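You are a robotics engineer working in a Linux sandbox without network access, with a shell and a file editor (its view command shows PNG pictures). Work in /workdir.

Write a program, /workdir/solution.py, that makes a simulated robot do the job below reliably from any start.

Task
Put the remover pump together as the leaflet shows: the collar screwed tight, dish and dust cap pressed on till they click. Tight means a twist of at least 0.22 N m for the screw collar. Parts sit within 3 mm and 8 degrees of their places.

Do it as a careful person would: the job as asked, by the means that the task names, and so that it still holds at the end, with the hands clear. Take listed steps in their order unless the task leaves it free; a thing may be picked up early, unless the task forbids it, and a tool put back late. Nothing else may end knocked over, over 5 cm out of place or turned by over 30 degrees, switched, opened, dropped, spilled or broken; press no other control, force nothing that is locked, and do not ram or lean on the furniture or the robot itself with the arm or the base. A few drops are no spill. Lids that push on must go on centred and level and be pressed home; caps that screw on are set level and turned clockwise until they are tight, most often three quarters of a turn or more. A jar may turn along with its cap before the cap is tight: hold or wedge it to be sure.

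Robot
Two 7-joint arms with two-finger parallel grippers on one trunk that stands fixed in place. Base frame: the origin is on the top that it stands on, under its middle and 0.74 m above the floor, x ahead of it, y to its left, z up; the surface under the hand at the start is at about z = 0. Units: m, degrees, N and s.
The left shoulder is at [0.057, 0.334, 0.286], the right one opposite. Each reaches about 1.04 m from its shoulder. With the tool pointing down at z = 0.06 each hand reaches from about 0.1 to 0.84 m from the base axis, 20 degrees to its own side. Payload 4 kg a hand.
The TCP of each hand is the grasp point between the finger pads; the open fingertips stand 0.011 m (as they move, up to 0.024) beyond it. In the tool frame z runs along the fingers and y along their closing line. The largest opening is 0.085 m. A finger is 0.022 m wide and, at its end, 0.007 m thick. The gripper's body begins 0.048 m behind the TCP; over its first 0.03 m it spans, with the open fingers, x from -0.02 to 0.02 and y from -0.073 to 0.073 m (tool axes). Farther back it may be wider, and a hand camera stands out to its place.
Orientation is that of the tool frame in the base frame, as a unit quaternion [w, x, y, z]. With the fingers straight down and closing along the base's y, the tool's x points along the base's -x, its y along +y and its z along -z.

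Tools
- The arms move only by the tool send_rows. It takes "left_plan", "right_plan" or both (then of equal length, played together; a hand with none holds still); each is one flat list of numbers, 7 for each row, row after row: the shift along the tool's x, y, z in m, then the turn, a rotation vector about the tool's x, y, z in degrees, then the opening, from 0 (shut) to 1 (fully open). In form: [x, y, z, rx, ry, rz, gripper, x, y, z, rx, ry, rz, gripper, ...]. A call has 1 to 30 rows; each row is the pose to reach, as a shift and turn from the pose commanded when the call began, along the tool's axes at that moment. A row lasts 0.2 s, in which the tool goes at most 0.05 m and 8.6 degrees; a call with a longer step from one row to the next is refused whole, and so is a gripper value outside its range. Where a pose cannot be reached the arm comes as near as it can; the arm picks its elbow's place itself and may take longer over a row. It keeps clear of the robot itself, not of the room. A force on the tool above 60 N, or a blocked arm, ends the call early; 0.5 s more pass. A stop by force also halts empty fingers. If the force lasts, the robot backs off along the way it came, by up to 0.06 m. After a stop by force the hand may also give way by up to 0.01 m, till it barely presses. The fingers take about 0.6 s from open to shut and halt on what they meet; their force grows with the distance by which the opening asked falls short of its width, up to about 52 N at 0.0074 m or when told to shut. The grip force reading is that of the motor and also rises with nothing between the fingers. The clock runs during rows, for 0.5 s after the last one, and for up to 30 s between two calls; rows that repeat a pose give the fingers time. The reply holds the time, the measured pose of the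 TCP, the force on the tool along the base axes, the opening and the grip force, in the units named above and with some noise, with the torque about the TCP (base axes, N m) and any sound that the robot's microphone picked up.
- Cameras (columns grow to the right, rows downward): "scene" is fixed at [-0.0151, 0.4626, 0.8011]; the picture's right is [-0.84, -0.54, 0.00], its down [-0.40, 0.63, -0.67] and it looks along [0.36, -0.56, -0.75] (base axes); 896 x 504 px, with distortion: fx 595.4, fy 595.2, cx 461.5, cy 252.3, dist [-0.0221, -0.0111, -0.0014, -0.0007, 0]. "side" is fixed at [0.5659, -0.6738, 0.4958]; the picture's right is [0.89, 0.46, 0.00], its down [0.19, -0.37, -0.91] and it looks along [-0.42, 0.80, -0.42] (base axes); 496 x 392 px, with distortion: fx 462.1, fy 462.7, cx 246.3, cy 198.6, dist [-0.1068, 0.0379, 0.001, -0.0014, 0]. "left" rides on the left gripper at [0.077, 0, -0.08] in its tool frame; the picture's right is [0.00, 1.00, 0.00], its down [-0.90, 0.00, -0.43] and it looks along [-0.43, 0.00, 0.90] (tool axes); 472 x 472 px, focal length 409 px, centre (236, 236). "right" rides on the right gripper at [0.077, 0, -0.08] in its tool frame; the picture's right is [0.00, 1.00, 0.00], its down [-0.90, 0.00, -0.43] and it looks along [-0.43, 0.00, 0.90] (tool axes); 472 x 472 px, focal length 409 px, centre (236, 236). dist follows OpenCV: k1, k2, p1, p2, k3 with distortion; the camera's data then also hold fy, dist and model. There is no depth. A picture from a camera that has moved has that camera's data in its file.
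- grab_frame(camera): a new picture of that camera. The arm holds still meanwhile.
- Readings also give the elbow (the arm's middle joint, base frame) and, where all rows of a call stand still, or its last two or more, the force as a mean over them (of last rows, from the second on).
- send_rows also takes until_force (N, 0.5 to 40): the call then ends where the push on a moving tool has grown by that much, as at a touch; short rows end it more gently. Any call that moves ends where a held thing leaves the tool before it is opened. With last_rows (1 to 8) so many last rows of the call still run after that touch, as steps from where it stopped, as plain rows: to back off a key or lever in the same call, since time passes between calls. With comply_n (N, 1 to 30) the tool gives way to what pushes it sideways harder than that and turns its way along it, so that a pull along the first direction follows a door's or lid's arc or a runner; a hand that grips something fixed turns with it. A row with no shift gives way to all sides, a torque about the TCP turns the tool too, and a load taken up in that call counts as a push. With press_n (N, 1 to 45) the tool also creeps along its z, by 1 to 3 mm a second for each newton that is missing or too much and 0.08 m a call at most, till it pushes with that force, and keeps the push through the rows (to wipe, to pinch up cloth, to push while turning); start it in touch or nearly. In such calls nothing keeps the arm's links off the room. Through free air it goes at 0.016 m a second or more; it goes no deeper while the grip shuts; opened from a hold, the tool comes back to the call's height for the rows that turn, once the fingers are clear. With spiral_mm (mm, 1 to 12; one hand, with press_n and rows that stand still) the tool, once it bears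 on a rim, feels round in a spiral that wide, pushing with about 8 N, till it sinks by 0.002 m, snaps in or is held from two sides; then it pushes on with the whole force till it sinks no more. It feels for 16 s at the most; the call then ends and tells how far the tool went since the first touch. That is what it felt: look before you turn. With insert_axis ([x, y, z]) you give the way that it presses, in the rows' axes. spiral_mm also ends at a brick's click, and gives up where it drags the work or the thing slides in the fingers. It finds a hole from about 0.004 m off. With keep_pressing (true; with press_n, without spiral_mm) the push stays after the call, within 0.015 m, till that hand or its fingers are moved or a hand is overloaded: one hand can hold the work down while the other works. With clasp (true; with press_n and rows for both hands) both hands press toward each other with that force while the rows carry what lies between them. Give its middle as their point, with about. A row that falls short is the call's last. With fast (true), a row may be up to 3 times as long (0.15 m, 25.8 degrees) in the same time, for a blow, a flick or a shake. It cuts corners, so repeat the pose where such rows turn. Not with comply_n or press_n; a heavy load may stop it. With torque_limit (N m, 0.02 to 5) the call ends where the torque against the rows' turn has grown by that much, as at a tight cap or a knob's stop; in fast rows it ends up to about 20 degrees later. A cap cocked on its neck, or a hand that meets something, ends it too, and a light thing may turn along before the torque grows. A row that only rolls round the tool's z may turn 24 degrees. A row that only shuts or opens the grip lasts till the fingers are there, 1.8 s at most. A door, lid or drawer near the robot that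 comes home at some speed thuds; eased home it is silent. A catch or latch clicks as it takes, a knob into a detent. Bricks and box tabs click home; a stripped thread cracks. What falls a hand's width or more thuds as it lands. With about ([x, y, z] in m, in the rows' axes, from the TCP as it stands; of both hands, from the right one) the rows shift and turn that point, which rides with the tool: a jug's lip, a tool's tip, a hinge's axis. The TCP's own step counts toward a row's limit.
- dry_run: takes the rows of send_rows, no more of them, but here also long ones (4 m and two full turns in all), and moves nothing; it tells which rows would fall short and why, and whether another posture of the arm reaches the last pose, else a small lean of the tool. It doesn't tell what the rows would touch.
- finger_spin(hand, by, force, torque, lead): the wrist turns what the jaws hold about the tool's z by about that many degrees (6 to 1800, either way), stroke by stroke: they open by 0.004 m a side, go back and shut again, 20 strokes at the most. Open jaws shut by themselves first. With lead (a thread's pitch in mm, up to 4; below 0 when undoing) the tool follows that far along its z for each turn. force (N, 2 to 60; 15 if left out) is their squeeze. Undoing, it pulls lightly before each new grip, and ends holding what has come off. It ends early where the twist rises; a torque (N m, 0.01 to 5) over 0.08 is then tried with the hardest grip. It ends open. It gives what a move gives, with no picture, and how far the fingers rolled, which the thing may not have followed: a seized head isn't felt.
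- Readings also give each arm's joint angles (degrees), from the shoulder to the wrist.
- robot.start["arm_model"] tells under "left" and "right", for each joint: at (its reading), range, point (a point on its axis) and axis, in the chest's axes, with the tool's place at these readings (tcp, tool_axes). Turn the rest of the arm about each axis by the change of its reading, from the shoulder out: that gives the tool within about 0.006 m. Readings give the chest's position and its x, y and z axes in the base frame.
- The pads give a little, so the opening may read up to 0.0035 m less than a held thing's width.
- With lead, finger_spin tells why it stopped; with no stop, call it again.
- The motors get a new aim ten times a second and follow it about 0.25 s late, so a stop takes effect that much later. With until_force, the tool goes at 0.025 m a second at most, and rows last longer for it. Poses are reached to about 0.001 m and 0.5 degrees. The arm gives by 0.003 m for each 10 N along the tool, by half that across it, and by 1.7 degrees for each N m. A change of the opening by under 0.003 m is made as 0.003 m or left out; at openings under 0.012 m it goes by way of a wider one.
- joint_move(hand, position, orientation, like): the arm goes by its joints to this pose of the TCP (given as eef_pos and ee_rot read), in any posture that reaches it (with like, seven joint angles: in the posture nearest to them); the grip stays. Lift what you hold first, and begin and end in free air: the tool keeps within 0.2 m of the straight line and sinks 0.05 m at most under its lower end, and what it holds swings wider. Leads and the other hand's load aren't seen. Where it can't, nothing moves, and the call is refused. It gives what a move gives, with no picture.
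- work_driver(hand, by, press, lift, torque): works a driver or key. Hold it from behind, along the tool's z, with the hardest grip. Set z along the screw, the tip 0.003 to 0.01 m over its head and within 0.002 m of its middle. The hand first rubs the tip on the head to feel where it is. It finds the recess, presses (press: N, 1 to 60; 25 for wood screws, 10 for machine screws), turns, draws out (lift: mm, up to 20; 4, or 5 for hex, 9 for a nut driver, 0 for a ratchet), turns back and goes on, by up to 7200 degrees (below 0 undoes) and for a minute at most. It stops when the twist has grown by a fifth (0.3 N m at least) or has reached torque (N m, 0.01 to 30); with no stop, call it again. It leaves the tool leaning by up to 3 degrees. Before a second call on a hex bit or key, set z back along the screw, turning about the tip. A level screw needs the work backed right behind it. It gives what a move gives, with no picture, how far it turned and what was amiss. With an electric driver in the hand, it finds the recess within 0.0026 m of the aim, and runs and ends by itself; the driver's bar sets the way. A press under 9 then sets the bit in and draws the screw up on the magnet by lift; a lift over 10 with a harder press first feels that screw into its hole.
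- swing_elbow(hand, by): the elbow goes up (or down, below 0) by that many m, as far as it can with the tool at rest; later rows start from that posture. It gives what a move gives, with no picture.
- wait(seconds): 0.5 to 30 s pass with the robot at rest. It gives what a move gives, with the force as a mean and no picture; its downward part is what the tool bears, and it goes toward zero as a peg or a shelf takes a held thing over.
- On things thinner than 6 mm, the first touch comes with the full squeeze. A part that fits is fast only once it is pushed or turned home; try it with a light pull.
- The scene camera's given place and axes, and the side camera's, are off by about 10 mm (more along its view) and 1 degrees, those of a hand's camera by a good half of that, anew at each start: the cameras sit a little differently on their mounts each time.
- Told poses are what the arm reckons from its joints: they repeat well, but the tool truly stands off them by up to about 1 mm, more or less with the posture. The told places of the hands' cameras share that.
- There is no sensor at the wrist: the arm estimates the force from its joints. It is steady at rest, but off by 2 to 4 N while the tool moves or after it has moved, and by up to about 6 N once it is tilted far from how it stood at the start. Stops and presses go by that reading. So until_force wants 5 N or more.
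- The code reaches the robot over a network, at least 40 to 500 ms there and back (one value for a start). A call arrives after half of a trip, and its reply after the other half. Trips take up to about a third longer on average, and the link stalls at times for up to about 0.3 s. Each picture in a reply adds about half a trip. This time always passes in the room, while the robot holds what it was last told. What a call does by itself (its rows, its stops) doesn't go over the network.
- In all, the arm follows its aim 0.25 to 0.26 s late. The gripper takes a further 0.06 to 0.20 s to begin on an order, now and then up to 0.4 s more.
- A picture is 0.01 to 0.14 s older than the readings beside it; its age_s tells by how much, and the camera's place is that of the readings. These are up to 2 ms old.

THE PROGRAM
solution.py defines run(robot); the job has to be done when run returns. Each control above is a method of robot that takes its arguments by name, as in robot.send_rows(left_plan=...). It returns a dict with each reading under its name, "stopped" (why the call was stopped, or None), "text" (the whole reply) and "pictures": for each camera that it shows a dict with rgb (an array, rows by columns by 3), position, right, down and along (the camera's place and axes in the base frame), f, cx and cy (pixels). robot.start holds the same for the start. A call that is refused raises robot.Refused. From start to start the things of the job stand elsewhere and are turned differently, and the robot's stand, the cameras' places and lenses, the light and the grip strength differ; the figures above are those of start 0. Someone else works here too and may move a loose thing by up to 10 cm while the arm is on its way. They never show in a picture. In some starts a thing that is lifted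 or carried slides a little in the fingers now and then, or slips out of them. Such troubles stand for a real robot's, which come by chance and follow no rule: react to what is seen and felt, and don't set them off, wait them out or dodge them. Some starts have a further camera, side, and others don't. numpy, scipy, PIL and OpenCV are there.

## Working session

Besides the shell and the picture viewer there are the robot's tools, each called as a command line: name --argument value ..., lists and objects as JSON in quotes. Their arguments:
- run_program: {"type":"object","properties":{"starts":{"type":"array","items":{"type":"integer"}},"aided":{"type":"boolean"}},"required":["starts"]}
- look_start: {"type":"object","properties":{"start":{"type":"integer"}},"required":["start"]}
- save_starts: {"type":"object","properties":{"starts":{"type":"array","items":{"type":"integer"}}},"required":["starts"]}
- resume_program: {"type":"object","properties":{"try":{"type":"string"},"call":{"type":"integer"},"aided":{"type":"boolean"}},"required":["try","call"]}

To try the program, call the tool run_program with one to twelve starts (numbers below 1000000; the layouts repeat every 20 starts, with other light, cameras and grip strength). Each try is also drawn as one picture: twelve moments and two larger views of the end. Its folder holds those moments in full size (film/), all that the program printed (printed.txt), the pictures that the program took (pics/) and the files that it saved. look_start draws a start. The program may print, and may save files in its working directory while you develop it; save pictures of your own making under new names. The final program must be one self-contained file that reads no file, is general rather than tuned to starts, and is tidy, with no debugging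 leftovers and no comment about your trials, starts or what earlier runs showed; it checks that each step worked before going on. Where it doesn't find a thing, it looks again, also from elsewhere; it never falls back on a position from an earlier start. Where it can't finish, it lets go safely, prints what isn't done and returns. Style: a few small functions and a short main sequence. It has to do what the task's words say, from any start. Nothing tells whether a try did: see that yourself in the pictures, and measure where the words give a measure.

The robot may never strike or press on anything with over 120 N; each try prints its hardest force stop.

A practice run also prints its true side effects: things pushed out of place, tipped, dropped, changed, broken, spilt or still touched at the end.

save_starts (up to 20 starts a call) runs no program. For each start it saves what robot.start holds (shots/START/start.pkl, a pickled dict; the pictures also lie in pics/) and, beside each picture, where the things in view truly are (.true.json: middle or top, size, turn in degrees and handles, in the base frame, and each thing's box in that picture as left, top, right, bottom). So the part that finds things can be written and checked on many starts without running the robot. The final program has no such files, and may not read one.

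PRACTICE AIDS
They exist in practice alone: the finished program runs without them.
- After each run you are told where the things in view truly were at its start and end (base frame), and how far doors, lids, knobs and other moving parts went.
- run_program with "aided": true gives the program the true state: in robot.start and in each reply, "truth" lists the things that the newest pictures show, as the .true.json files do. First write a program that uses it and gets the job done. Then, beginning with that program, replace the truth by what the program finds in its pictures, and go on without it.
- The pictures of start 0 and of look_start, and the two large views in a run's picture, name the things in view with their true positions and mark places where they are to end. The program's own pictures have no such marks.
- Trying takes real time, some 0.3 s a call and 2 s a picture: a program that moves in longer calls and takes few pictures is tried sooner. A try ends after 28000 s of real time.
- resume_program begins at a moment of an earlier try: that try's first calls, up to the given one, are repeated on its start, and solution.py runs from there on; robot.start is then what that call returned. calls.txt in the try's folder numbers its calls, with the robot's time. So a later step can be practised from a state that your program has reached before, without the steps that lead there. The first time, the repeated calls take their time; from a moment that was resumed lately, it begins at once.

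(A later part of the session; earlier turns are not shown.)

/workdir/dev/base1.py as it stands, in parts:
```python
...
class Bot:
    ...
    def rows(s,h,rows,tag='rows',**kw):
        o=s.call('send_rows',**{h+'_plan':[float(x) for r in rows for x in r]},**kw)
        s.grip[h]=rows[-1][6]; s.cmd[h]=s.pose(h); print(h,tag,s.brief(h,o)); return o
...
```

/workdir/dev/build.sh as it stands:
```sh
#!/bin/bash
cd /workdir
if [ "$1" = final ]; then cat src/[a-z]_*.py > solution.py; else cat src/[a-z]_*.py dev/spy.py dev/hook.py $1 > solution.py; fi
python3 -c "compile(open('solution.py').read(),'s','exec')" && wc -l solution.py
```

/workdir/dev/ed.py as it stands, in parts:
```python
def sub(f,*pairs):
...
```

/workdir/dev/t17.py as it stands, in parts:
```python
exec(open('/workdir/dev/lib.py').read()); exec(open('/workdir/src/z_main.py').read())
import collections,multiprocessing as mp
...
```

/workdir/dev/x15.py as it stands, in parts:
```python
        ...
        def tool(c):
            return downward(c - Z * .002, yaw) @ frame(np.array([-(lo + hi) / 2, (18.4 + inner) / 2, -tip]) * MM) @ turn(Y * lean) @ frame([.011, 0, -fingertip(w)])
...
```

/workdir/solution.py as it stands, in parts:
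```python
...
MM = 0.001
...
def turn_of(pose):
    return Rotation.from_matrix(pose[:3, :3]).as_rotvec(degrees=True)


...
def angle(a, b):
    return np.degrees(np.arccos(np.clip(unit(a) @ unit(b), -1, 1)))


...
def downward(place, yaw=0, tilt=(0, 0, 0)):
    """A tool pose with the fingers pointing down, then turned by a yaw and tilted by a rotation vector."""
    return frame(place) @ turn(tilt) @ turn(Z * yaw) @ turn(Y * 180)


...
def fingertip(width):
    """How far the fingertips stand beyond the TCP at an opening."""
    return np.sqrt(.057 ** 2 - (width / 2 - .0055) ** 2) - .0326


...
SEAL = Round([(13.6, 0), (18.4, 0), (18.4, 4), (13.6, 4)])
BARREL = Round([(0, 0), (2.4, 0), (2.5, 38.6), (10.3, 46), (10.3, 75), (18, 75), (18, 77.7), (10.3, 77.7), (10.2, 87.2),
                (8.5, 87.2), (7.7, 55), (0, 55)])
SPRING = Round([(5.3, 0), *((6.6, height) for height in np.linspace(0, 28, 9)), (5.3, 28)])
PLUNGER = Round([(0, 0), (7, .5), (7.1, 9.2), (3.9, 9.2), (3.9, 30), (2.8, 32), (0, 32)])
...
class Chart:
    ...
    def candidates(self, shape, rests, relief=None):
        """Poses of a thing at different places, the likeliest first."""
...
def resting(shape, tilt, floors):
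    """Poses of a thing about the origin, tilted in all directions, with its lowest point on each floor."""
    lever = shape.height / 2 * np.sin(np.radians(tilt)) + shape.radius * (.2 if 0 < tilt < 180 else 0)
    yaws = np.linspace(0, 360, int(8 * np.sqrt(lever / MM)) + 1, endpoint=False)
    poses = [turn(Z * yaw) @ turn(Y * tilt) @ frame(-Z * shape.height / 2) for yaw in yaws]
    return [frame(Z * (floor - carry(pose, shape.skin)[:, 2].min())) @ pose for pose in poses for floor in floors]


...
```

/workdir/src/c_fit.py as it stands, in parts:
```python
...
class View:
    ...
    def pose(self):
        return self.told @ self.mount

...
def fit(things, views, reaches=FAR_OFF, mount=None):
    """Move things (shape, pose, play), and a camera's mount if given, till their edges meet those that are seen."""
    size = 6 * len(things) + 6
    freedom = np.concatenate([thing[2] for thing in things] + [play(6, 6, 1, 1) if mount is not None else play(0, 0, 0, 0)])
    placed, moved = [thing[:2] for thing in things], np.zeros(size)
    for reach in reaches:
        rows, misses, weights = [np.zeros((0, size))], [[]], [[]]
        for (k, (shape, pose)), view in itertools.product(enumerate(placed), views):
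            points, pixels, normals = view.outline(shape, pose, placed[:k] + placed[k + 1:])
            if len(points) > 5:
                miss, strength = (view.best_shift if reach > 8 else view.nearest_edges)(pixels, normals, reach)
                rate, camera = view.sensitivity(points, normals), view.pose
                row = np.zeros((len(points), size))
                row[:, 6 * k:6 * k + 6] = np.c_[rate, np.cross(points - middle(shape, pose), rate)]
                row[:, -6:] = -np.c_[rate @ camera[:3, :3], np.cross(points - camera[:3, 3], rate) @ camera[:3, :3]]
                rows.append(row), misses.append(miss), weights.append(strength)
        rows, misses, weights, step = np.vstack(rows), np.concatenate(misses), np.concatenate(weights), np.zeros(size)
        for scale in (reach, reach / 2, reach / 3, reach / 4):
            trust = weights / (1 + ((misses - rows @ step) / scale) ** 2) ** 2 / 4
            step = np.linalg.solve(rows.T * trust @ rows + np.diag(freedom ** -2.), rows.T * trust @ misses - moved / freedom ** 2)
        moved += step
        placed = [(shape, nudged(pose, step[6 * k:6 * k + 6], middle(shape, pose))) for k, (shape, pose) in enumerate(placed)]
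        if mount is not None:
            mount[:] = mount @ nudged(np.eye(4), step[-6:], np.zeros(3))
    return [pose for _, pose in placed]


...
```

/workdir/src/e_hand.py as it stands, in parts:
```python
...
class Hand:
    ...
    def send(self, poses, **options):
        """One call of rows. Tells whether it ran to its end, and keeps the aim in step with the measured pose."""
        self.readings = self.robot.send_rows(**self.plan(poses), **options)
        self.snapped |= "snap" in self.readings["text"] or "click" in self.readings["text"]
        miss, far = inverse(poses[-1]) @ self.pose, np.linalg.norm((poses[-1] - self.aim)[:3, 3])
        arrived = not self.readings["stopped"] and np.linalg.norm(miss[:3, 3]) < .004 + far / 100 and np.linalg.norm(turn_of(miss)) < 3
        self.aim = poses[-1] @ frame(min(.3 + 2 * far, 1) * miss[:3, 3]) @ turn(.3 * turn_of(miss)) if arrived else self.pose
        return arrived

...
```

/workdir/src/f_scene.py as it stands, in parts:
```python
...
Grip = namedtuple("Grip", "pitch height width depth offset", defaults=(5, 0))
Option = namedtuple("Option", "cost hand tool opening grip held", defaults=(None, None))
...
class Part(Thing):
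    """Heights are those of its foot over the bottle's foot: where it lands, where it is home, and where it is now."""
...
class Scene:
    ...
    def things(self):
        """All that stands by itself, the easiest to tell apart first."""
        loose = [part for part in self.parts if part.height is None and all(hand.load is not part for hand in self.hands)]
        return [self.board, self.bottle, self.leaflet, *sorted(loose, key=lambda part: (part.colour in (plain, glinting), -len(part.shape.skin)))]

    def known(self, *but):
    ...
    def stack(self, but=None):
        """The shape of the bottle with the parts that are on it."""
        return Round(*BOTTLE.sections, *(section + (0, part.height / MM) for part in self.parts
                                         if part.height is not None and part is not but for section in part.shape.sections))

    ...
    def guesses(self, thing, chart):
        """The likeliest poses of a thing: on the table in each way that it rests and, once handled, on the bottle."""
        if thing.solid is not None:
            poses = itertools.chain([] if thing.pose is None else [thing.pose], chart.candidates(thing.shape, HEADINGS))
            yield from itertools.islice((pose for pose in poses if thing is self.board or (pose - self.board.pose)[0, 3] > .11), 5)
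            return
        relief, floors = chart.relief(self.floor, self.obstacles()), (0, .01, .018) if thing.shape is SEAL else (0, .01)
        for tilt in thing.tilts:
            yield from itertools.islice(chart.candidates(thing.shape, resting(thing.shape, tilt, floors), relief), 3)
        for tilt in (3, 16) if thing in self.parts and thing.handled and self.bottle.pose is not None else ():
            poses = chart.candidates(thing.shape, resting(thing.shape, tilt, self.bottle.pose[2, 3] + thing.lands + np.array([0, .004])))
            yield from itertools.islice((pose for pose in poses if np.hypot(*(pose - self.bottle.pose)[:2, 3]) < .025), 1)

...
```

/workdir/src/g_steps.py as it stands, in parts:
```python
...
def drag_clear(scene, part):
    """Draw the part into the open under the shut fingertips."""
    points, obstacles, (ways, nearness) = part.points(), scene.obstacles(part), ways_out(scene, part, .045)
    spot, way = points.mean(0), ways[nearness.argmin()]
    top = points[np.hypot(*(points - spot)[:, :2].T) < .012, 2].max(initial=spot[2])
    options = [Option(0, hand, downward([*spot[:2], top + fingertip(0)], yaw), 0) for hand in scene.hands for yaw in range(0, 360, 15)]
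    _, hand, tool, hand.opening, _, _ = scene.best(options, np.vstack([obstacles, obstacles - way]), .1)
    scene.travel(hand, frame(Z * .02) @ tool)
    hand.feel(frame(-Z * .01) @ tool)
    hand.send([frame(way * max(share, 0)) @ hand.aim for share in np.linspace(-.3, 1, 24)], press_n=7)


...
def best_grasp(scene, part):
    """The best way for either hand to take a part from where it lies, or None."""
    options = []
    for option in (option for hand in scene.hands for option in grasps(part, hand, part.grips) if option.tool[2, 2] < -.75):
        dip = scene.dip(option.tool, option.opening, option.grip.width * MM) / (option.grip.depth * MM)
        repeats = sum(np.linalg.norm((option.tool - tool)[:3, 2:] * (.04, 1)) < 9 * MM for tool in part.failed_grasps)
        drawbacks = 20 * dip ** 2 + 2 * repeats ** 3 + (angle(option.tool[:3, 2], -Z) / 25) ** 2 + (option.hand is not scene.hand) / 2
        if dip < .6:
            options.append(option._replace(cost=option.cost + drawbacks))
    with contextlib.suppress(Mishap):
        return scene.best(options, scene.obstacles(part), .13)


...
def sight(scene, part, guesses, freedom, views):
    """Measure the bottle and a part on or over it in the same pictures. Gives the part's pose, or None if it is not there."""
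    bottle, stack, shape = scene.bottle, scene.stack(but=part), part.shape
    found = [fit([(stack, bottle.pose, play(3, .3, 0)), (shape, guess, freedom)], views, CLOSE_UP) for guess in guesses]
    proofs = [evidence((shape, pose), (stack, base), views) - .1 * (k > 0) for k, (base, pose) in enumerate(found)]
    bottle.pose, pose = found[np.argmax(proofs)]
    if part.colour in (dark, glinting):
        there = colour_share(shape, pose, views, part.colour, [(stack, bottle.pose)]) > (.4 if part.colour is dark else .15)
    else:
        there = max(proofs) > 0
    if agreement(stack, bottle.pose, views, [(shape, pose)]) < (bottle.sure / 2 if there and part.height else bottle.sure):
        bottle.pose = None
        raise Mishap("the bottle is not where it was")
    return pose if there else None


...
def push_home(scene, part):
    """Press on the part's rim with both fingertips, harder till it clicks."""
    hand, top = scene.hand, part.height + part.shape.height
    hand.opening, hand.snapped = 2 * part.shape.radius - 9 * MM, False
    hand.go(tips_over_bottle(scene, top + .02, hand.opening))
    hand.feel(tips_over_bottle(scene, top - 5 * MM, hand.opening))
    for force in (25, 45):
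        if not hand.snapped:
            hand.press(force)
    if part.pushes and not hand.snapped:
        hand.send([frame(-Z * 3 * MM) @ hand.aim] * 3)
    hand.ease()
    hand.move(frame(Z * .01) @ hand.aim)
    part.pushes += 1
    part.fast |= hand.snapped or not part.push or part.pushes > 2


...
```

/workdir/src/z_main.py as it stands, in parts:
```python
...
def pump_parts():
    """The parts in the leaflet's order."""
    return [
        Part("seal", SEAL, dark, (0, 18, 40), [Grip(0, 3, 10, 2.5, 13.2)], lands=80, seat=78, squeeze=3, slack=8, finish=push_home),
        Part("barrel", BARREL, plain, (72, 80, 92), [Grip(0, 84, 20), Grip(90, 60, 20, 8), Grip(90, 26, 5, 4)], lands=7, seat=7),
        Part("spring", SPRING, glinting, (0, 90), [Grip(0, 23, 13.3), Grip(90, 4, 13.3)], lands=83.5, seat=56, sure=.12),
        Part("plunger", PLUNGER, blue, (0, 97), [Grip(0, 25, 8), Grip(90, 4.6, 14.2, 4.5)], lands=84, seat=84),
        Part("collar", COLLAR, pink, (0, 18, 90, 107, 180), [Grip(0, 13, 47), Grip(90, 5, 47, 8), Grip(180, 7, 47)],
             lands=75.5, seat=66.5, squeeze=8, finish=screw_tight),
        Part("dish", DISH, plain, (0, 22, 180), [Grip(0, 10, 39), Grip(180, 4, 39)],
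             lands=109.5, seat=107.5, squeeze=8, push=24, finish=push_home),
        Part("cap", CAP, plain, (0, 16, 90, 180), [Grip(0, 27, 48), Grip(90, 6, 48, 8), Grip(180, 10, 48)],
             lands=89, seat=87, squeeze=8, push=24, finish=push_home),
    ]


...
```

```bash
cd /workdir && python3 - <<'EOF'
exec(open('/workdir/dev/ed.py').read())
sub('c_fit.py',
"""            step = np.linalg.solve(rows.T * trust @ rows + np.diag(freedom ** -2.), rows.T * trust @ misses - moved / freedom ** 2)
""",
"""            step = np.linalg.solve(rows.T * trust @ rows + np.diag(freedom ** -2.),
                                   rows.T * trust @ misses - moved / freedom ** 2)
""")
sub('e_hand.py',
"""        arrived = not self.readings["stopped"] and np.linalg.norm(miss[:3, 3]) < .004 + far / 100 and np.linalg.norm(turn_of(miss)) < 3
""",
"""        close = np.linalg.norm(miss[:3, 3]) < .004 + far / 100 and np.linalg.norm(turn_of(miss)) < 3
        arrived = close and not self.readings["stopped"]
""")
sub('f_scene.py',
"""        return [self.board, self.bottle, self.leaflet, *sorted(loose, key=lambda part: (part.colour in (plain, glinting), -len(part.shape.skin)))]
""",
"""        loose.sort(key=lambda part: (part.colour in (plain, glinting), -len(part.shape.skin)))
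        return [self.board, self.bottle, self.leaflet, *loose]
""",
"""            yield from itertools.islice((pose for pose in poses if thing is self.board or (pose - self.board.pose)[0, 3] > .11), 5)
""",
"""            possible = (pose for pose in poses if thing is self.board or (pose - self.board.pose)[0, 3] > .11)
            yield from itertools.islice(possible, 5)
""",
"""            poses = chart.candidates(thing.shape, resting(thing.shape, tilt, self.bottle.pose[2, 3] + thing.lands + np.array([0, .004])))
""",
"""            rims = self.bottle.pose[2, 3] + thing.lands + np.array([0, .004])
            poses = chart.candidates(thing.shape, resting(thing.shape, tilt, rims))
""")
sub('g_steps.py',
"""    options = [Option(0, hand, downward([*spot[:2], top + fingertip(0)], yaw), 0) for hand in scene.hands for yaw in range(0, 360, 15)]
""",
"""    options = [Option(0, hand, downward([*spot[:2], top + fingertip(0)], yaw), 0)
               for hand in scene.hands for yaw in range(0, 360, 15)]
""",
"""        drawbacks = 20 * dip ** 2 + 2 * repeats ** 3 + (angle(option.tool[:3, 2], -Z) / 25) ** 2 + (option.hand is not scene.hand) / 2
""",
"""        slant = angle(option.tool[:3, 2], -Z)
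        drawbacks = 20 * dip ** 2 + 2 * repeats ** 3 + (slant / 25) ** 2 + (option.hand is not scene.hand) / 2
""",
"""    bottle, stack, shape = scene.bottle, scene.stack(but=part), part.shape
""",
"""    bottle, shape, stack = scene.bottle, part.shape, scene.stack(but=part)
""",
'''    """Press on the part's rim with both fingertips, harder till it clicks."""
''',
'''    """Press on the part's rim with both fingertips, harder till it clicks or has proved to be down on its seat."""
''',
"""    part.fast |= hand.snapped or not part.push or part.pushes > 2
""",
"""    part.fast |= hand.snapped or not part.push or part.pushes > 2 and part.height < part.seat + MM
""")
sub('z_main.py',
"""        Part("seal", SEAL, dark, (0, 18, 40), [Grip(0, 3, 10, 2.5, 13.2)], lands=80, seat=78, squeeze=3, slack=8, finish=push_home),
        Part("barrel", BARREL, plain, (72, 80, 92), [Grip(0, 84, 20), Grip(90, 60, 20, 8), Grip(90, 26, 5, 4)], lands=7, seat=7),
        Part("spring", SPRING, glinting, (0, 90), [Grip(0, 23, 13.3), Grip(90, 4, 13.3)], lands=83.5, seat=56, sure=.12),
        Part("plunger", PLUNGER, blue, (0, 97), [Grip(0, 25, 8), Grip(90, 4.6, 14.2, 4.5)], lands=84, seat=84),
""",
"""        Part("seal", SEAL, dark, (0, 18, 40), [Grip(0, 3, 10, 2.5, 13.2)],
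             lands=80, seat=78, squeeze=3, slack=8, finish=push_home),
        Part("barrel", BARREL, plain, (72, 80, 92), [Grip(0, 84, 20), Grip(90, 60, 20, 8), Grip(90, 26, 5, 4)],
             lands=7, seat=7),
        Part("spring", SPRING, glinting, (0, 90), [Grip(0, 23, 13.3), Grip(90, 4, 13.3)],
             lands=83.5, seat=56, sure=.12),
        Part("plunger", PLUNGER, blue, (0, 97), [Grip(0, 25, 8), Grip(90, 4.6, 14.2, 4.5)],
             lands=84, seat=84),
""")
EOF
dev/build.sh final && diff keep/solution_048.py solution.py; awk 'length>130' solution.py | wc -l; grep -n -E "open\(|pickle|truth|DEV" solution.py; cp solution.py keep/solution_050.py; cp -r src keep/src_050
```

```text
1336 solution.py
324c324,325
<             step = np.linalg.solve(rows.T * trust @ rows + np.diag(freedom ** -2.), rows.T * trust @ misses - moved / freedom ** 2)
---
>             step = np.linalg.solve(rows.T * trust @ rows + np.diag(freedom ** -2.),
>                                    rows.T * trust @ misses - moved / freedom ** 2)
573c574,575
<         arrived = not self.readings["stopped"] and np.linalg.norm(miss[:3, 3]) < .004 + far / 100 and np.linalg.norm(turn_of(miss)) < 3
---
>         close = np.linalg.norm(miss[:3, 3]) < .004 + far / 100 and np.linalg.norm(turn_of(miss)) < 3
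>         arrived = close and not self.readings["stopped"]
701c703,704
<         return [self.board, self.bottle, self.leaflet, *sorted(loose, key=lambda part: (part.colour in (plain, glinting), -len(part.shape.skin)))]
---
>         loose.sort(key=lambda part: (part.colour in (plain, glinting), -len(part.shape.skin)))
>         return [self.board, self.bottle, self.leaflet, *loose]
750c753,754
<             yield from itertools.islice((pose for pose in poses if thing is self.board or (pose - self.board.pose)[0, 3] > .11), 5)
---
>             possible = (pose for pose in poses if thing is self.board or (pose - self.board.pose)[0, 3] > .11)
>             yield from itertools.islice(possible, 5)
756c760,761
<             poses = chart.candidates(thing.shape, resting(thing.shape, tilt, self.bottle.pose[2, 3] + thing.lands + np.array([0, .004])))
---
>             rims = self.bottle.pose[2, 3] + thing.lands + np.array([0, .004])
>             poses = chart.candidates(thing.shape, resting(thing.shape, tilt, rims))
942c947,948
<     options = [Option(0, hand, downward([*spot[:2], top + fingertip(0)], yaw), 0) for hand in scene.hands for yaw in range(0, 360, 15)]
---
>     options = [Option(0, hand, downward([*spot[:2], top + fingertip(0)], yaw), 0)
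>                for hand in scene.hands for yaw in range(0, 360, 15)]
970c976,977
<         drawbacks = 20 * dip ** 2 + 2 * repeats ** 3 + (angle(option.tool[:3, 2], -Z) / 25) ** 2 + (option.hand is not scene.hand) / 2
---
>         slant = angle(option.tool[:3, 2], -Z)
>         drawbacks = 20 * dip ** 2 + 2 * repeats ** 3 + (slant / 25) ** 2 + (option.hand is not scene.hand) / 2
1074c1081
<     bottle, stack, shape = scene.bottle, scene.stack(but=part), part.shape
---
>     bottle, shape, stack = scene.bottle, part.shape, scene.stack(but=part)
1191c1198
<     """Press on the part's rim with both fingertips, harder till it clicks."""
---
>     """Press on the part's rim with both fingertips, harder till it clicks or has proved to be down on its seat."""
1204c1211
<     part.fast |= hand.snapped or not part.push or part.pushes > 2
---
>     part.fast |= hand.snapped or not part.push or part.pushes > 2 and part.height < part.seat + MM
1251,1254c1258,1265
<         Part("seal", SEAL, dark, (0, 18, 40), [Grip(0, 3, 10, 2.5, 13.2)], lands=80, seat=78, squeeze=3, slack=8, finish=push_home),
<         Part("barrel", BARREL, plain, (72, 80, 92), [Grip(0, 84, 20), Grip(90, 60, 20, 8), Grip(90, 26, 5, 4)], lands=7, seat=7),
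<         Part("spring", SPRING, glinting, (0, 90), [Grip(0, 23, 13.3), Grip(90, 4, 13.3)], lands=83.5, seat=56, sure=.12),
<         Part("plunger", PLUNGER, blue, (0, 97), [Grip(0, 25, 8), Grip(90, 4.6, 14.2, 4.5)], lands=84, seat=84),
---
>         Part("seal", SEAL, dark, (0, 18, 40), [Grip(0, 3, 10, 2.5, 13.2)],
>              lands=80, seat=78, squeeze=3, slack=8, finish=push_home),
>         Part("barrel", BARREL, plain, (72, 80, 92), [Grip(0, 84, 20), Grip(90, 60, 20, 8), Grip(90, 26, 5, 4)],
>              lands=7, seat=7),
>         Part("spring", SPRING, glinting, (0, 90), [Grip(0, 23, 13.3), Grip(90, 4, 13.3)],
>              lands=83.5, seat=56, sure=.12),
>         Part("plunger", PLUNGER, blue, (0, 97), [Grip(0, 25, 8), Grip(90, 4.6, 14.2, 4.5)],
>              lands=84, seat=84),
1
```

run_program --starts '[340,341,342,343,344,345,346,347,348,349]'

```text
start 340: the program ran to its end; ended at 534 s after 301 calls; force stops 0; side effects: none; picture: runs/050_start340/film.png
truly, at the start (base frame, m): neck seal middle [0.236, 0.081, 0.02], turned -83.0 degrees; pump barrel middle [0.25, 0.212, 0.019], turned 69.0 degrees; coil spring middle [0.274, -0.05, 0.024], turned 60.0 degrees; pump plunger middle [0.226, 0.16, 0.026], turned -83.0 degrees; screw collar middle [0.381, 0.103, 0.021], turned 92.0 degrees; pump dish middle [0.256, 0.0, 0.018], turned 13.0 degrees; dust cap middle [0.309, -0.107, 0.03], turned 167.0 degrees; remover pump leaflet middle [0.538, 0.005, 0.133], turned -82.0 degrees; pump bottle middle [0.326, 0.001, 0.051], turned -83.0 degrees; ribbon reel middle [0.618, -0.286, 0.015], turned 7.0 degrees; small work board middle [0.286, -0.004, 0.037], turned -83.0 degrees; wrapping paper pack middle [0.522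, 0.458, 0.016], turned -80.0 degrees; ribbon reel middle [0.594, -0.42, 0.015], turned 7.0 degrees
truly, at the end (base frame, m): neck seal middle [0.329, 0.01, 0.09], turned -89.0 degrees; pump barrel middle [0.328, 0.011, 0.06], turned -172.0 degrees; coil spring middle [0.328, 0.011, 0.08], turned 46.0 degrees; pump plunger middle [0.329, 0.011, 0.11], turned -92.0 degrees; screw collar middle [0.329, 0.01, 0.092], turned 75.0 degrees; pump dish middle [0.329, 0.011, 0.125], turned 11.0 degrees; dust cap middle [0.329, 0.01, 0.117], turned 168.0 degrees; purple shorts middle [0.204, 0.539, 0.038], its own corners (two of the hem, then the upper outer ends) [[0.199, 0.493, 0.005], [0.328, 0.518, 0.005], [0.313, 0.621, 0.01], [0.163, 0.628, 0.006]], the middle of its top edge [0.277, 0.568, 0.005], 18% lying open; washing tub middle [0.224, 0.548, 0.043], turned 7.0 degrees; hand towel middle [0.379, -0.893, 0.15], its own corners [[0.28, -1.124, 0.142], [0.288, -1.122, 0.148], [0.293, -1.124, 0.154], [0.284, -1.107, 0.16]], 26% lying open; wrapping paper pack middle [0.522, 0.458, 0.016], turned -80.0 degrees
The pump is assembled.

start 341: the program ran to its end; ended at 490 s after 294 calls; force stops 0; side effects: none; picture: runs/050_start341/film.png
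truly, at the start (base frame, m): neck seal middle [0.243, 0.163, 0.02], turned -84.0 degrees; pump barrel middle [0.405, 0.122, 0.015], turned 47.0 degrees; coil spring middle [0.297, 0.127, 0.024], turned -141.0 degrees; pump plunger middle [0.27, 0.345, 0.016], turned 125.0 degrees; screw collar middle [0.412, -0.034, 0.02], turned -146.0 degrees; pump dish middle [0.259, -0.016, 0.018], turned -84.0 degrees; dust cap middle [0.328, -0.04, 0.03], turned -23.0 degrees; remover pump leaflet middle [0.56, 0.106, 0.133], turned -84.0 degrees; pump bottle middle [0.332, 0.082, 0.051], turned -84.0 degrees; ribbon reel middle [0.619, -0.21, 0.015], turned 6.0 degrees; small work board middle [0.292, 0.078, 0.037], turned -84.0 degrees; ribbon reel middle [0.592, -0.343, 0.015], turned 6.0 degrees
truly, at the end (base frame, m): neck seal middle [0.336, 0.097, 0.09], turned -99.0 degrees; pump barrel middle [0.335, 0.097, 0.06], turned -178.0 degrees; coil spring middle [0.336, 0.097, 0.08], turned 10.0 degrees; pump plunger middle [0.336, 0.097, 0.11], turned 112.0 degrees; screw collar middle [0.336, 0.096, 0.092], turned -166.0 degrees; pump dish middle [0.336, 0.097, 0.125], turned -86.0 degrees; dust cap middle [0.336, 0.096, 0.117], turned -23.0 degrees; hand towel middle [0.37, -0.814, 0.15], its own corners [[0.267, -1.042, 0.142], [0.275, -1.04, 0.148], [0.28, -1.043, 0.154], [0.271, -1.025, 0.16]], 26% lying open; purple shorts middle [0.219, 0.622, 0.038], its own corners (two of the hem, then the upper outer ends) [[0.214, 0.575, 0.005], [0.343, 0.598, 0.005], [0.33, 0.702, 0.01], [0.18, 0.712, 0.006]], the middle of its top edge [0.292, 0.65, 0.005], 18% lying open; washing tub middle [0.239, 0.63, 0.043], turned 6.0 degrees; wrapping paper pack middle [0.536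, 0.535, 0.016], turned -81.0 degrees
The pump is assembled.

start 342: the program ran to its end; ended at 547 s after 286 calls; force stops 0; side effects: none; picture: runs/050_start342/film.png
truly, at the start (base frame, m): neck seal middle [0.277, 0.102, 0.02], turned -90.0 degrees; pump barrel middle [0.439, 0.015, 0.011], turned -146.0 degrees; coil spring middle [0.304, 0.158, 0.024], turned -167.0 degrees; pump plunger middle [0.299, 0.236, 0.026], turned -6.0 degrees; screw collar middle [0.433, 0.137, 0.015], turned -6.0 degrees; pump dish middle [0.276, -0.078, 0.018], turned -90.0 degrees; dust cap middle [0.333, -0.159, 0.03], turned 48.0 degrees; remover pump leaflet middle [0.579, 0.006, 0.133], turned -91.0 degrees; pump bottle middle [0.358, 0.012, 0.051], turned -90.0 degrees; small work board middle [0.318, 0.012, 0.037], turned -90.0 degrees; ribbon reel middle [0.615, -0.306, 0.015], turned 0.0 degrees; wrapping paper pack middle [0.605, 0.444, 0.016], turned -87.0 degrees; ribbon reel middle [0.576, -0.436, 0.015], turned 0.0 degrees
truly, at the end (base frame, m): neck seal middle [0.36, 0.023, 0.09], turned -96.0 degrees; pump barrel middle [0.359, 0.024, 0.06], turned 35.0 degrees; coil spring middle [0.36, 0.024, 0.08], turned -162.0 degrees; pump plunger middle [0.36, 0.024, 0.11], turned -12.0 degrees; screw collar middle [0.359, 0.023, 0.092], turned -24.0 degrees; pump dish middle [0.36, 0.024, 0.125], turned -87.0 degrees; dust cap middle [0.359, 0.023, 0.117], turned 47.0 degrees; purple shorts middle [0.298, 0.561, 0.038], its own corners (two of the hem, then the upper outer ends) [[0.288, 0.515, 0.005], [0.418, 0.525, 0.005], [0.416, 0.629, 0.01], [0.267, 0.654, 0.006]], the middle of its top edge [0.374, 0.581, 0.005],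 18% lying open; hand towel middle [0.309, -0.883, 0.15], its own corners [[0.184, -1.1, 0.142], [0.193, -1.099, 0.148], [0.197, -1.102, 0.154], [0.19, -1.084, 0.16]], 26% lying open; washing tub middle [0.319, 0.567, 0.043], turned 0.0 degrees
The pump is assembled.

start 343: the program ran to its end; ended at 651 s after 329 calls; force stops 0; side effects: none; picture: runs/050_start343/film.png
truly, at the start (base frame, m): neck seal middle [0.257, 0.152, 0.02], turned -84.0 degrees; pump barrel middle [0.402, -0.085, 0.021], turned 14.0 degrees; coil spring middle [0.277, 0.112, 0.024], turned 43.0 degrees; pump plunger middle [0.378, 0.326, 0.016], turned 50.0 degrees; screw collar middle [0.433, -0.017, 0.015], turned 54.0 degrees; pump dish middle [0.286, 0.007, 0.018], turned -111.0 degrees; dust cap middle [0.31, -0.064, 0.03], turned -70.0 degrees; remover pump leaflet middle [0.569, 0.071, 0.133], turned -83.0 degrees; pump bottle middle [0.346, 0.071, 0.051], turned -84.0 degrees; ribbon reel middle [0.634, -0.22, 0.015], turned 6.0 degrees; small work board middle [0.306, 0.067, 0.037], turned -84.0 degrees; wrapping paper pack middle [0.548, 0.525, 0.016], turned -81.0 degrees; ribbon reel middle [0.608, -0.353, 0.015], turned 6.0 degrees
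truly, at the end (base frame, m): neck seal middle [0.355, 0.067, 0.09], turned -91.0 degrees; pump barrel middle [0.355, 0.066, 0.06], turned -150.0 degrees; coil spring middle [0.354, 0.066, 0.08], turned -99.0 degrees; pump plunger middle [0.355, 0.066, 0.11], turned 41.0 degrees; screw collar middle [0.354, 0.067, 0.092], turned 39.0 degrees; pump dish middle [0.355, 0.066, 0.125], turned -115.0 degrees; dust cap middle [0.354, 0.067, 0.117], turned -65.0 degrees; hand towel middle [0.387, -0.824, 0.15], its own corners [[0.285, -1.053, 0.142], [0.294, -1.051, 0.148], [0.299, -1.054, 0.154], [0.289, -1.036, 0.16]], 26% lying open; purple shorts middle [0.231, 0.61, 0.038], its own corners (two of the hem, then the upper outer ends) [[0.226, 0.564, 0.005], [0.355, 0.587, 0.005], [0.341, 0.691, 0.01], [0.191, 0.7, 0.006]], the middle of its top edge [0.304, 0.639, 0.005], 18% lying open; washing tub middle [0.251, 0.619, 0.043], turned 6.0 degrees; wrapping paper pack middle [0.548, 0.525, 0.016], turned -81.0 degrees
Trouble with the spring: it slipped out of the fingers
The pump is assembled.

start 344: the program ran to its end; ended at 590 s after 306 calls; force stops 0; side effects: none; picture: runs/050_start344/film.png
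truly, at the start (base frame, m): neck seal middle [0.284, 0.041, 0.02], turned -92.0 degrees; pump barrel middle [0.377, -0.207, 0.021], turned -24.0 degrees; coil spring middle [0.431, -0.006, 0.014], turned -41.0 degrees; pump plunger middle [0.287, -0.168, 0.026], turned -94.0 degrees; screw collar middle [0.366, 0.085, 0.025], turned 101.0 degrees; pump dish middle [0.29, -0.041, 0.018], turned 64.0 degrees; dust cap middle [0.446, -0.097, 0.02], turned 161.0 degrees; pump bottle middle [0.361, -0.052, 0.051], turned -92.0 degrees; remover pump leaflet middle [0.591, -0.058, 0.133], turned -92.0 degrees; small work board middle [0.321, -0.05, 0.037], turned -92.0 degrees; ribbon reel middle [0.607, -0.379, 0.015], turned -2.0 degrees
truly, at the end (base frame, m): neck seal middle [0.373, -0.059, 0.09], turned -97.0 degrees; pump barrel middle [0.373, -0.059, 0.06], turned -138.0 degrees; coil spring middle [0.372, -0.059, 0.08], turned -85.0 degrees; pump plunger middle [0.373, -0.06, 0.11], turned -97.0 degrees; screw collar middle [0.373, -0.059, 0.092], turned 86.0 degrees; pump dish middle [0.373, -0.06, 0.125], turned 68.0 degrees; dust cap middle [0.373, -0.059, 0.117], turned 161.0 degrees; purple shorts middle [0.322, 0.498, 0.038], its own corners (two of the hem, then the upper outer ends) [[0.31, 0.453, 0.005], [0.441, 0.459, 0.005], [0.442, 0.563, 0.01], [0.295, 0.593, 0.006]], the middle of its top edge [0.398, 0.517, 0.005], 18% lying open; washing tub middle [0.343, 0.504, 0.043], turned -2.0 degrees; hand towel middle [0.28, -0.944, 0.15], its own corners [[0.147, -1.157, 0.142], [0.155, -1.156, 0.148], [0.16, -1.159, 0.154], [0.153, -1.141, 0.16]], 26% lying open; ribbon reel middle [0.563, -0.508, 0.015], turned -2.0 degrees
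The pump is assembled.

start 345: the program ran to its end; ended at 491 s after 295 calls; force stops 0; side effects: none; picture: runs/050_start345/film.png
truly, at the start (base frame, m): neck seal middle [0.202, 0.08, 0.02], turned -93.0 degrees; pump barrel middle [0.249, 0.175, 0.024], turned -105.0 degrees; coil spring middle [0.354, 0.07, 0.014], turned 99.0 degrees; pump plunger middle [0.325, 0.248, 0.016], turned 72.0 degrees; screw collar middle [0.217, -0.107, 0.025], turned 51.0 degrees; pump dish middle [0.186, -0.202, 0.018], turned -70.0 degrees; dust cap middle [0.259, -0.209, 0.03], turned 148.0 degrees; remover pump leaflet middle [0.494, 0.001, 0.133], turned -95.0 degrees; pump bottle middle [0.277, -0.015, 0.051], turned -93.0 degrees; ribbon reel middle [0.513, -0.349, 0.015], turned -3.0 degrees; small work board middle [0.237, -0.012, 0.037], turned -93.0 degrees; ribbon reel middle [0.466, -0.476, 0.015], turned -3.0 degrees
truly, at the end (base frame, m): neck seal middle [0.279, -0.021, 0.09], turned -96.0 degrees; pump barrel middle [0.278, -0.02, 0.06], turned 138.0 degrees; coil spring middle [0.278, -0.02, 0.08], turned 77.0 degrees; pump plunger middle [0.279, -0.02, 0.11], turned 41.0 degrees; screw collar middle [0.279, -0.02, 0.092], turned 34.0 degrees; pump dish middle [0.279, -0.02, 0.125], turned -70.0 degrees; dust cap middle [0.279, -0.02, 0.117], turned 149.0 degrees; purple shorts middle [0.253, 0.536, 0.038], its own corners (two of the hem, then the upper outer ends) [[0.239, 0.492, 0.005], [0.37, 0.493, 0.005], [0.374, 0.598, 0.01], [0.228, 0.631, 0.006]], the middle of its top edge [0.329, 0.552, 0.005], 18% lying open; washing tub middle [0.274, 0.541, 0.043], turned -3.0 degrees; hand towel middle [0.171,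 -0.905, 0.15], its own corners [[0.033, -1.114, 0.142], [0.042, -1.113, 0.148], [0.046, -1.116, 0.154], [0.04, -1.098, 0.16]], 26% lying open; ribbon reel middle [0.466, -0.476, 0.015], turned -3.0 degrees
The pump is assembled.

start 346: the program ran to its end; ended at 595 s after 311 calls; force stops 0; side effects: none; picture: runs/050_start346/film.png
truly, at the start (base frame, m): neck seal middle [0.214, 0.128, 0.02], turned -97.0 degrees; pump barrel middle [0.379, 0.064, 0.011], turned -111.0 degrees; coil spring middle [0.347, 0.029, 0.006], turned -97.0 degrees; pump plunger middle [0.24, 0.246, 0.026], turned 104.0 degrees; screw collar middle [0.375, 0.139, 0.015], turned -138.0 degrees; pump dish middle [0.19, -0.05, 0.018], turned -97.0 degrees; dust cap middle [0.215, -0.173, 0.03], turned -118.0 degrees; remover pump leaflet middle [0.51, 0.002, 0.133], turned -97.0 degrees; pump bottle middle [0.282, 0.029, 0.051], turned -97.0 degrees; small work board middle [0.243, 0.034, 0.037], turned -97.0 degrees; ribbon reel middle [0.497, -0.319, 0.015], turned -7.0 degrees
truly, at the end (base frame, m): neck seal middle [0.285, 0.035, 0.09], turned -100.0 degrees; pump barrel middle [0.285, 0.036, 0.06], turned -179.0 degrees; coil spring middle [0.286, 0.036, 0.08], turned -124.0 degrees; pump plunger middle [0.285, 0.036, 0.11], turned 77.0 degrees; screw collar middle [0.285, 0.036, 0.092], turned -150.0 degrees; pump dish middle [0.285, 0.036, 0.125], turned -92.0 degrees; dust cap middle [0.285, 0.036, 0.117], turned -118.0 degrees; purple shorts middle [0.293, 0.581, 0.038], its own corners (two of the hem, then the upper outer ends) [[0.277, 0.537, 0.005], [0.408, 0.53, 0.005], [0.419, 0.634, 0.01], [0.275, 0.677, 0.006]], the middle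 of its top edge [0.371, 0.592, 0.005], 18% lying open; washing tub middle [0.315, 0.585, 0.043], turned -7.0 degrees; hand towel middle [0.12, -0.852, 0.15], its own corners [[-0.032, -1.052, 0.142], [-0.023, -1.052, 0.148], [-0.019, -1.055, 0.154], [-0.024, -1.036, 0.16]], 26% lying open; ribbon reel middle [0.441, -0.443, 0.015], turned -7.0 degrees
The pump is assembled.

start 347: the program ran to its end; ended at 583 s after 289 calls; force stops 0; side effects: none; picture: runs/050_start347/film.png
truly, at the start (base frame, m): neck seal middle [0.232, 0.141, 0.02], turned -89.0 degrees; pump barrel middle [0.394, 0.228, 0.015], turned 60.0 degrees; coil spring middle [0.356, 0.136, 0.024], turned -123.0 degrees; pump plunger middle [0.235, 0.079, 0.026], turned 78.0 degrees; screw collar middle [0.353, -0.029, 0.025], turned 39.0 degrees; pump dish middle [0.24, 0.025, 0.018], turned 29.0 degrees; dust cap middle [0.271, -0.163, 0.03], turned -104.0 degrees; remover pump leaflet middle [0.543, 0.055, 0.133], turned -89.0 degrees; pump bottle middle [0.313, 0.052, 0.051], turned -89.0 degrees; small work board middle [0.273, 0.051, 0.037], turned -89.0 degrees; wrapping paper pack middle [0.558, 0.485, 0.016], turned -86.0 degrees; ribbon reel middle [0.572, -0.265, 0.015], turned 1.0 degrees
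truly, at the end (base frame, m): neck seal middle [0.313, 0.06, 0.09], turned -98.0 degrees; pump barrel middle [0.312, 0.059, 0.06], turned -136.0 degrees; coil spring middle [0.311, 0.059, 0.08], turned -157.0 degrees; pump plunger middle [0.312, 0.059, 0.11], turned 41.0 degrees; screw collar middle [0.313, 0.059, 0.092], turned 23.0 degrees; pump dish middle [0.312, 0.059, 0.125], turned 30.0 degrees; dust cap middle [0.313, 0.059, 0.117], turned -104.0 degrees; hand towel middle [0.269, -0.843, 0.15], its own corners [[0.145, -1.062, 0.142], [0.154, -1.06, 0.148], [0.159, -1.063, 0.154], [0.151, -1.045, 0.16]], 26% lying open; purple shorts middle [0.251, 0.6, 0.038], its own corners (two of the hem, then the upper outer ends) [[0.241, 0.554, 0.005], [0.371, 0.565, 0.005], [0.368, 0.669, 0.01], [0.22, 0.693, 0.006]], the middle of its top edge [0.326, 0.621, 0.005], 18% lying open; washing tub middle [0.272, 0.606, 0.043], turned 1.0 degrees; wrapping paper pack middle [0.558, 0.485, 0.016], turned -86.0 degrees
The pump is assembled.

start 348: the program ran to its end; ended at 715 s after 345 calls; force stops 0; side effects: none; picture: runs/050_start348/film.png
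truly, at the start (base frame, m): neck seal middle [0.198, 0.15, 0.02], turned -96.0 degrees; pump barrel middle [0.278, 0.266, 0.02], turned -69.0 degrees; coil spring middle [0.281, 0.197, 0.024], turned 40.0 degrees; pump plunger middle [0.226, 0.315, 0.006], turned -174.0 degrees; screw collar middle [0.249, -0.015, 0.025], turned 171.0 degrees; pump dish middle [0.212, -0.195, 0.008], turned 2.0 degrees; dust cap middle [0.201, -0.082, 0.03], turned -118.0 degrees; remover pump leaflet middle [0.457, 0.016, 0.133], turned -99.0 degrees; pump bottle middle [0.267, 0.052, 0.051], turned -96.0 degrees; wrapping paper pack middle [0.563, 0.452, 0.016], turned -93.0 degrees; ribbon reel middle [0.485, -0.294, 0.015], turned -6.0 degrees; small work board middle [0.227, 0.056, 0.037], turned -96.0 degrees; purple shorts middle [0.272, 0.603, 0.038], its own corners (two of the hem, then the upper outer ends) [[0.257, 0.559, 0.005], [0.388, 0.554, 0.005], [0.397, 0.658, 0.01], [0.253, 0.7, 0.006]], the middle of its top edge [0.35, 0.615, 0.005], 18% lying open
truly, at the end (base frame, m): neck seal middle [0.272, 0.053, 0.09], turned -61.0 degrees; pump barrel middle [0.272, 0.053, 0.06], turned -46.0 degrees; coil spring middle [0.273, 0.053, 0.08], turned 48.0 degrees; pump plunger middle [0.272, 0.052, 0.11], turned 107.0 degrees; screw collar middle [0.272, 0.052, 0.092], turned 152.0 degrees; pump dish middle [0.272, 0.052, 0.125], turned 2.0 degrees; dust cap middle [0.272, 0.052, 0.117], turned -118.0 degrees; purple shorts middle [0.272, 0.603, 0.038], its own corners (two of the hem, then the upper outer ends) [[0.257, 0.559, 0.005], [0.388, 0.554, 0.005], [0.397, 0.658, 0.01], [0.253, 0.7, 0.006]], the middle of its top edge [0.35, 0.615, 0.005], 18% lying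 open; washing tub middle [0.293, 0.607, 0.043], turned -6.0 degrees; hand towel middle [0.114, -0.831, 0.15], its own corners [[-0.035, -1.033, 0.142], [-0.027, -1.032, 0.148], [-0.022, -1.036, 0.154], [-0.028, -1.017, 0.16]], 26% lying open; ribbon reel middle [0.431, -0.419, 0.015], turned -6.0 degrees; wrapping paper pack middle [0.563, 0.452, 0.016], turned -93.0 degrees
Trouble with the seal: it slipped out of the fingers
The pump is assembled.

start 349: the program ran to its end; ended at 628 s after 309 calls; force stops 0; side effects: none; picture: runs/050_start349/film.png
truly, at the start (base frame, m): neck seal middle [0.233, 0.039, 0.02], turned -89.0 degrees; pump barrel middle [0.343, 0.126, 0.021], turned 3.0 degrees; coil spring middle [0.401, -0.022, 0.014], turned -75.0 degrees; pump plunger middle [0.262, 0.211, 0.016], turned 55.0 degrees; screw collar middle [0.395, -0.164, 0.015], turned -141.0 degrees; pump dish middle [0.272, -0.296, 0.012], turned -110.0 degrees; dust cap middle [0.252, -0.18, 0.03], turned 146.0 degrees; remover pump leaflet middle [0.544, -0.048, 0.133], turned -89.0 degrees; pump bottle middle [0.314, -0.05, 0.051], turned -89.0 degrees; ribbon reel middle [0.573, -0.367, 0.015], turned 1.0 degrees; small work board middle [0.274, -0.05, 0.037], turned -89.0 degrees; ribbon reel middle [0.534, -0.498, 0.015], turned 1.0 degrees; wrapping paper pack middle [0.56, 0.383, 0.016], turned -86.0 degrees
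truly, at the end (base frame, m): neck seal middle [0.322, -0.045, 0.09], turned -93.0 degrees; pump barrel middle [0.322, -0.045, 0.06], turned 22.0 degrees; coil spring middle [0.323, -0.045, 0.08], turned -91.0 degrees; pump plunger middle [0.322, -0.045, 0.11], turned 46.0 degrees; screw collar middle [0.322, -0.045, 0.092], turned -162.0 degrees; pump dish middle [0.322, -0.045, 0.125], turned -109.0 degrees; dust cap middle [0.322, -0.045, 0.117], turned 148.0 degrees; purple shorts middle [0.253, 0.498, 0.038], its own corners (two of the hem, then the upper outer ends) [[0.243, 0.453, 0.005], [0.374, 0.463, 0.005], [0.371, 0.567, 0.01], [0.222, 0.591, 0.006]], the middle of its top edge [0.329, 0.519, 0.005], 18% lying open; washing tub middle [0.274, 0.505, 0.043], turned 1.0 degrees; hand towel middle [0.268, -0.945, 0.15], its own corners [[0.144, -1.163, 0.142], [0.153, -1.162, 0.148], [0.157, -1.165, 0.154], [0.15, -1.146, 0.16]], 26% lying open; ribbon reel middle [0.534, -0.498, 0.015], turned 1.0 degrees
Trouble with the dish: it is not where it was
The pump is assembled.
```

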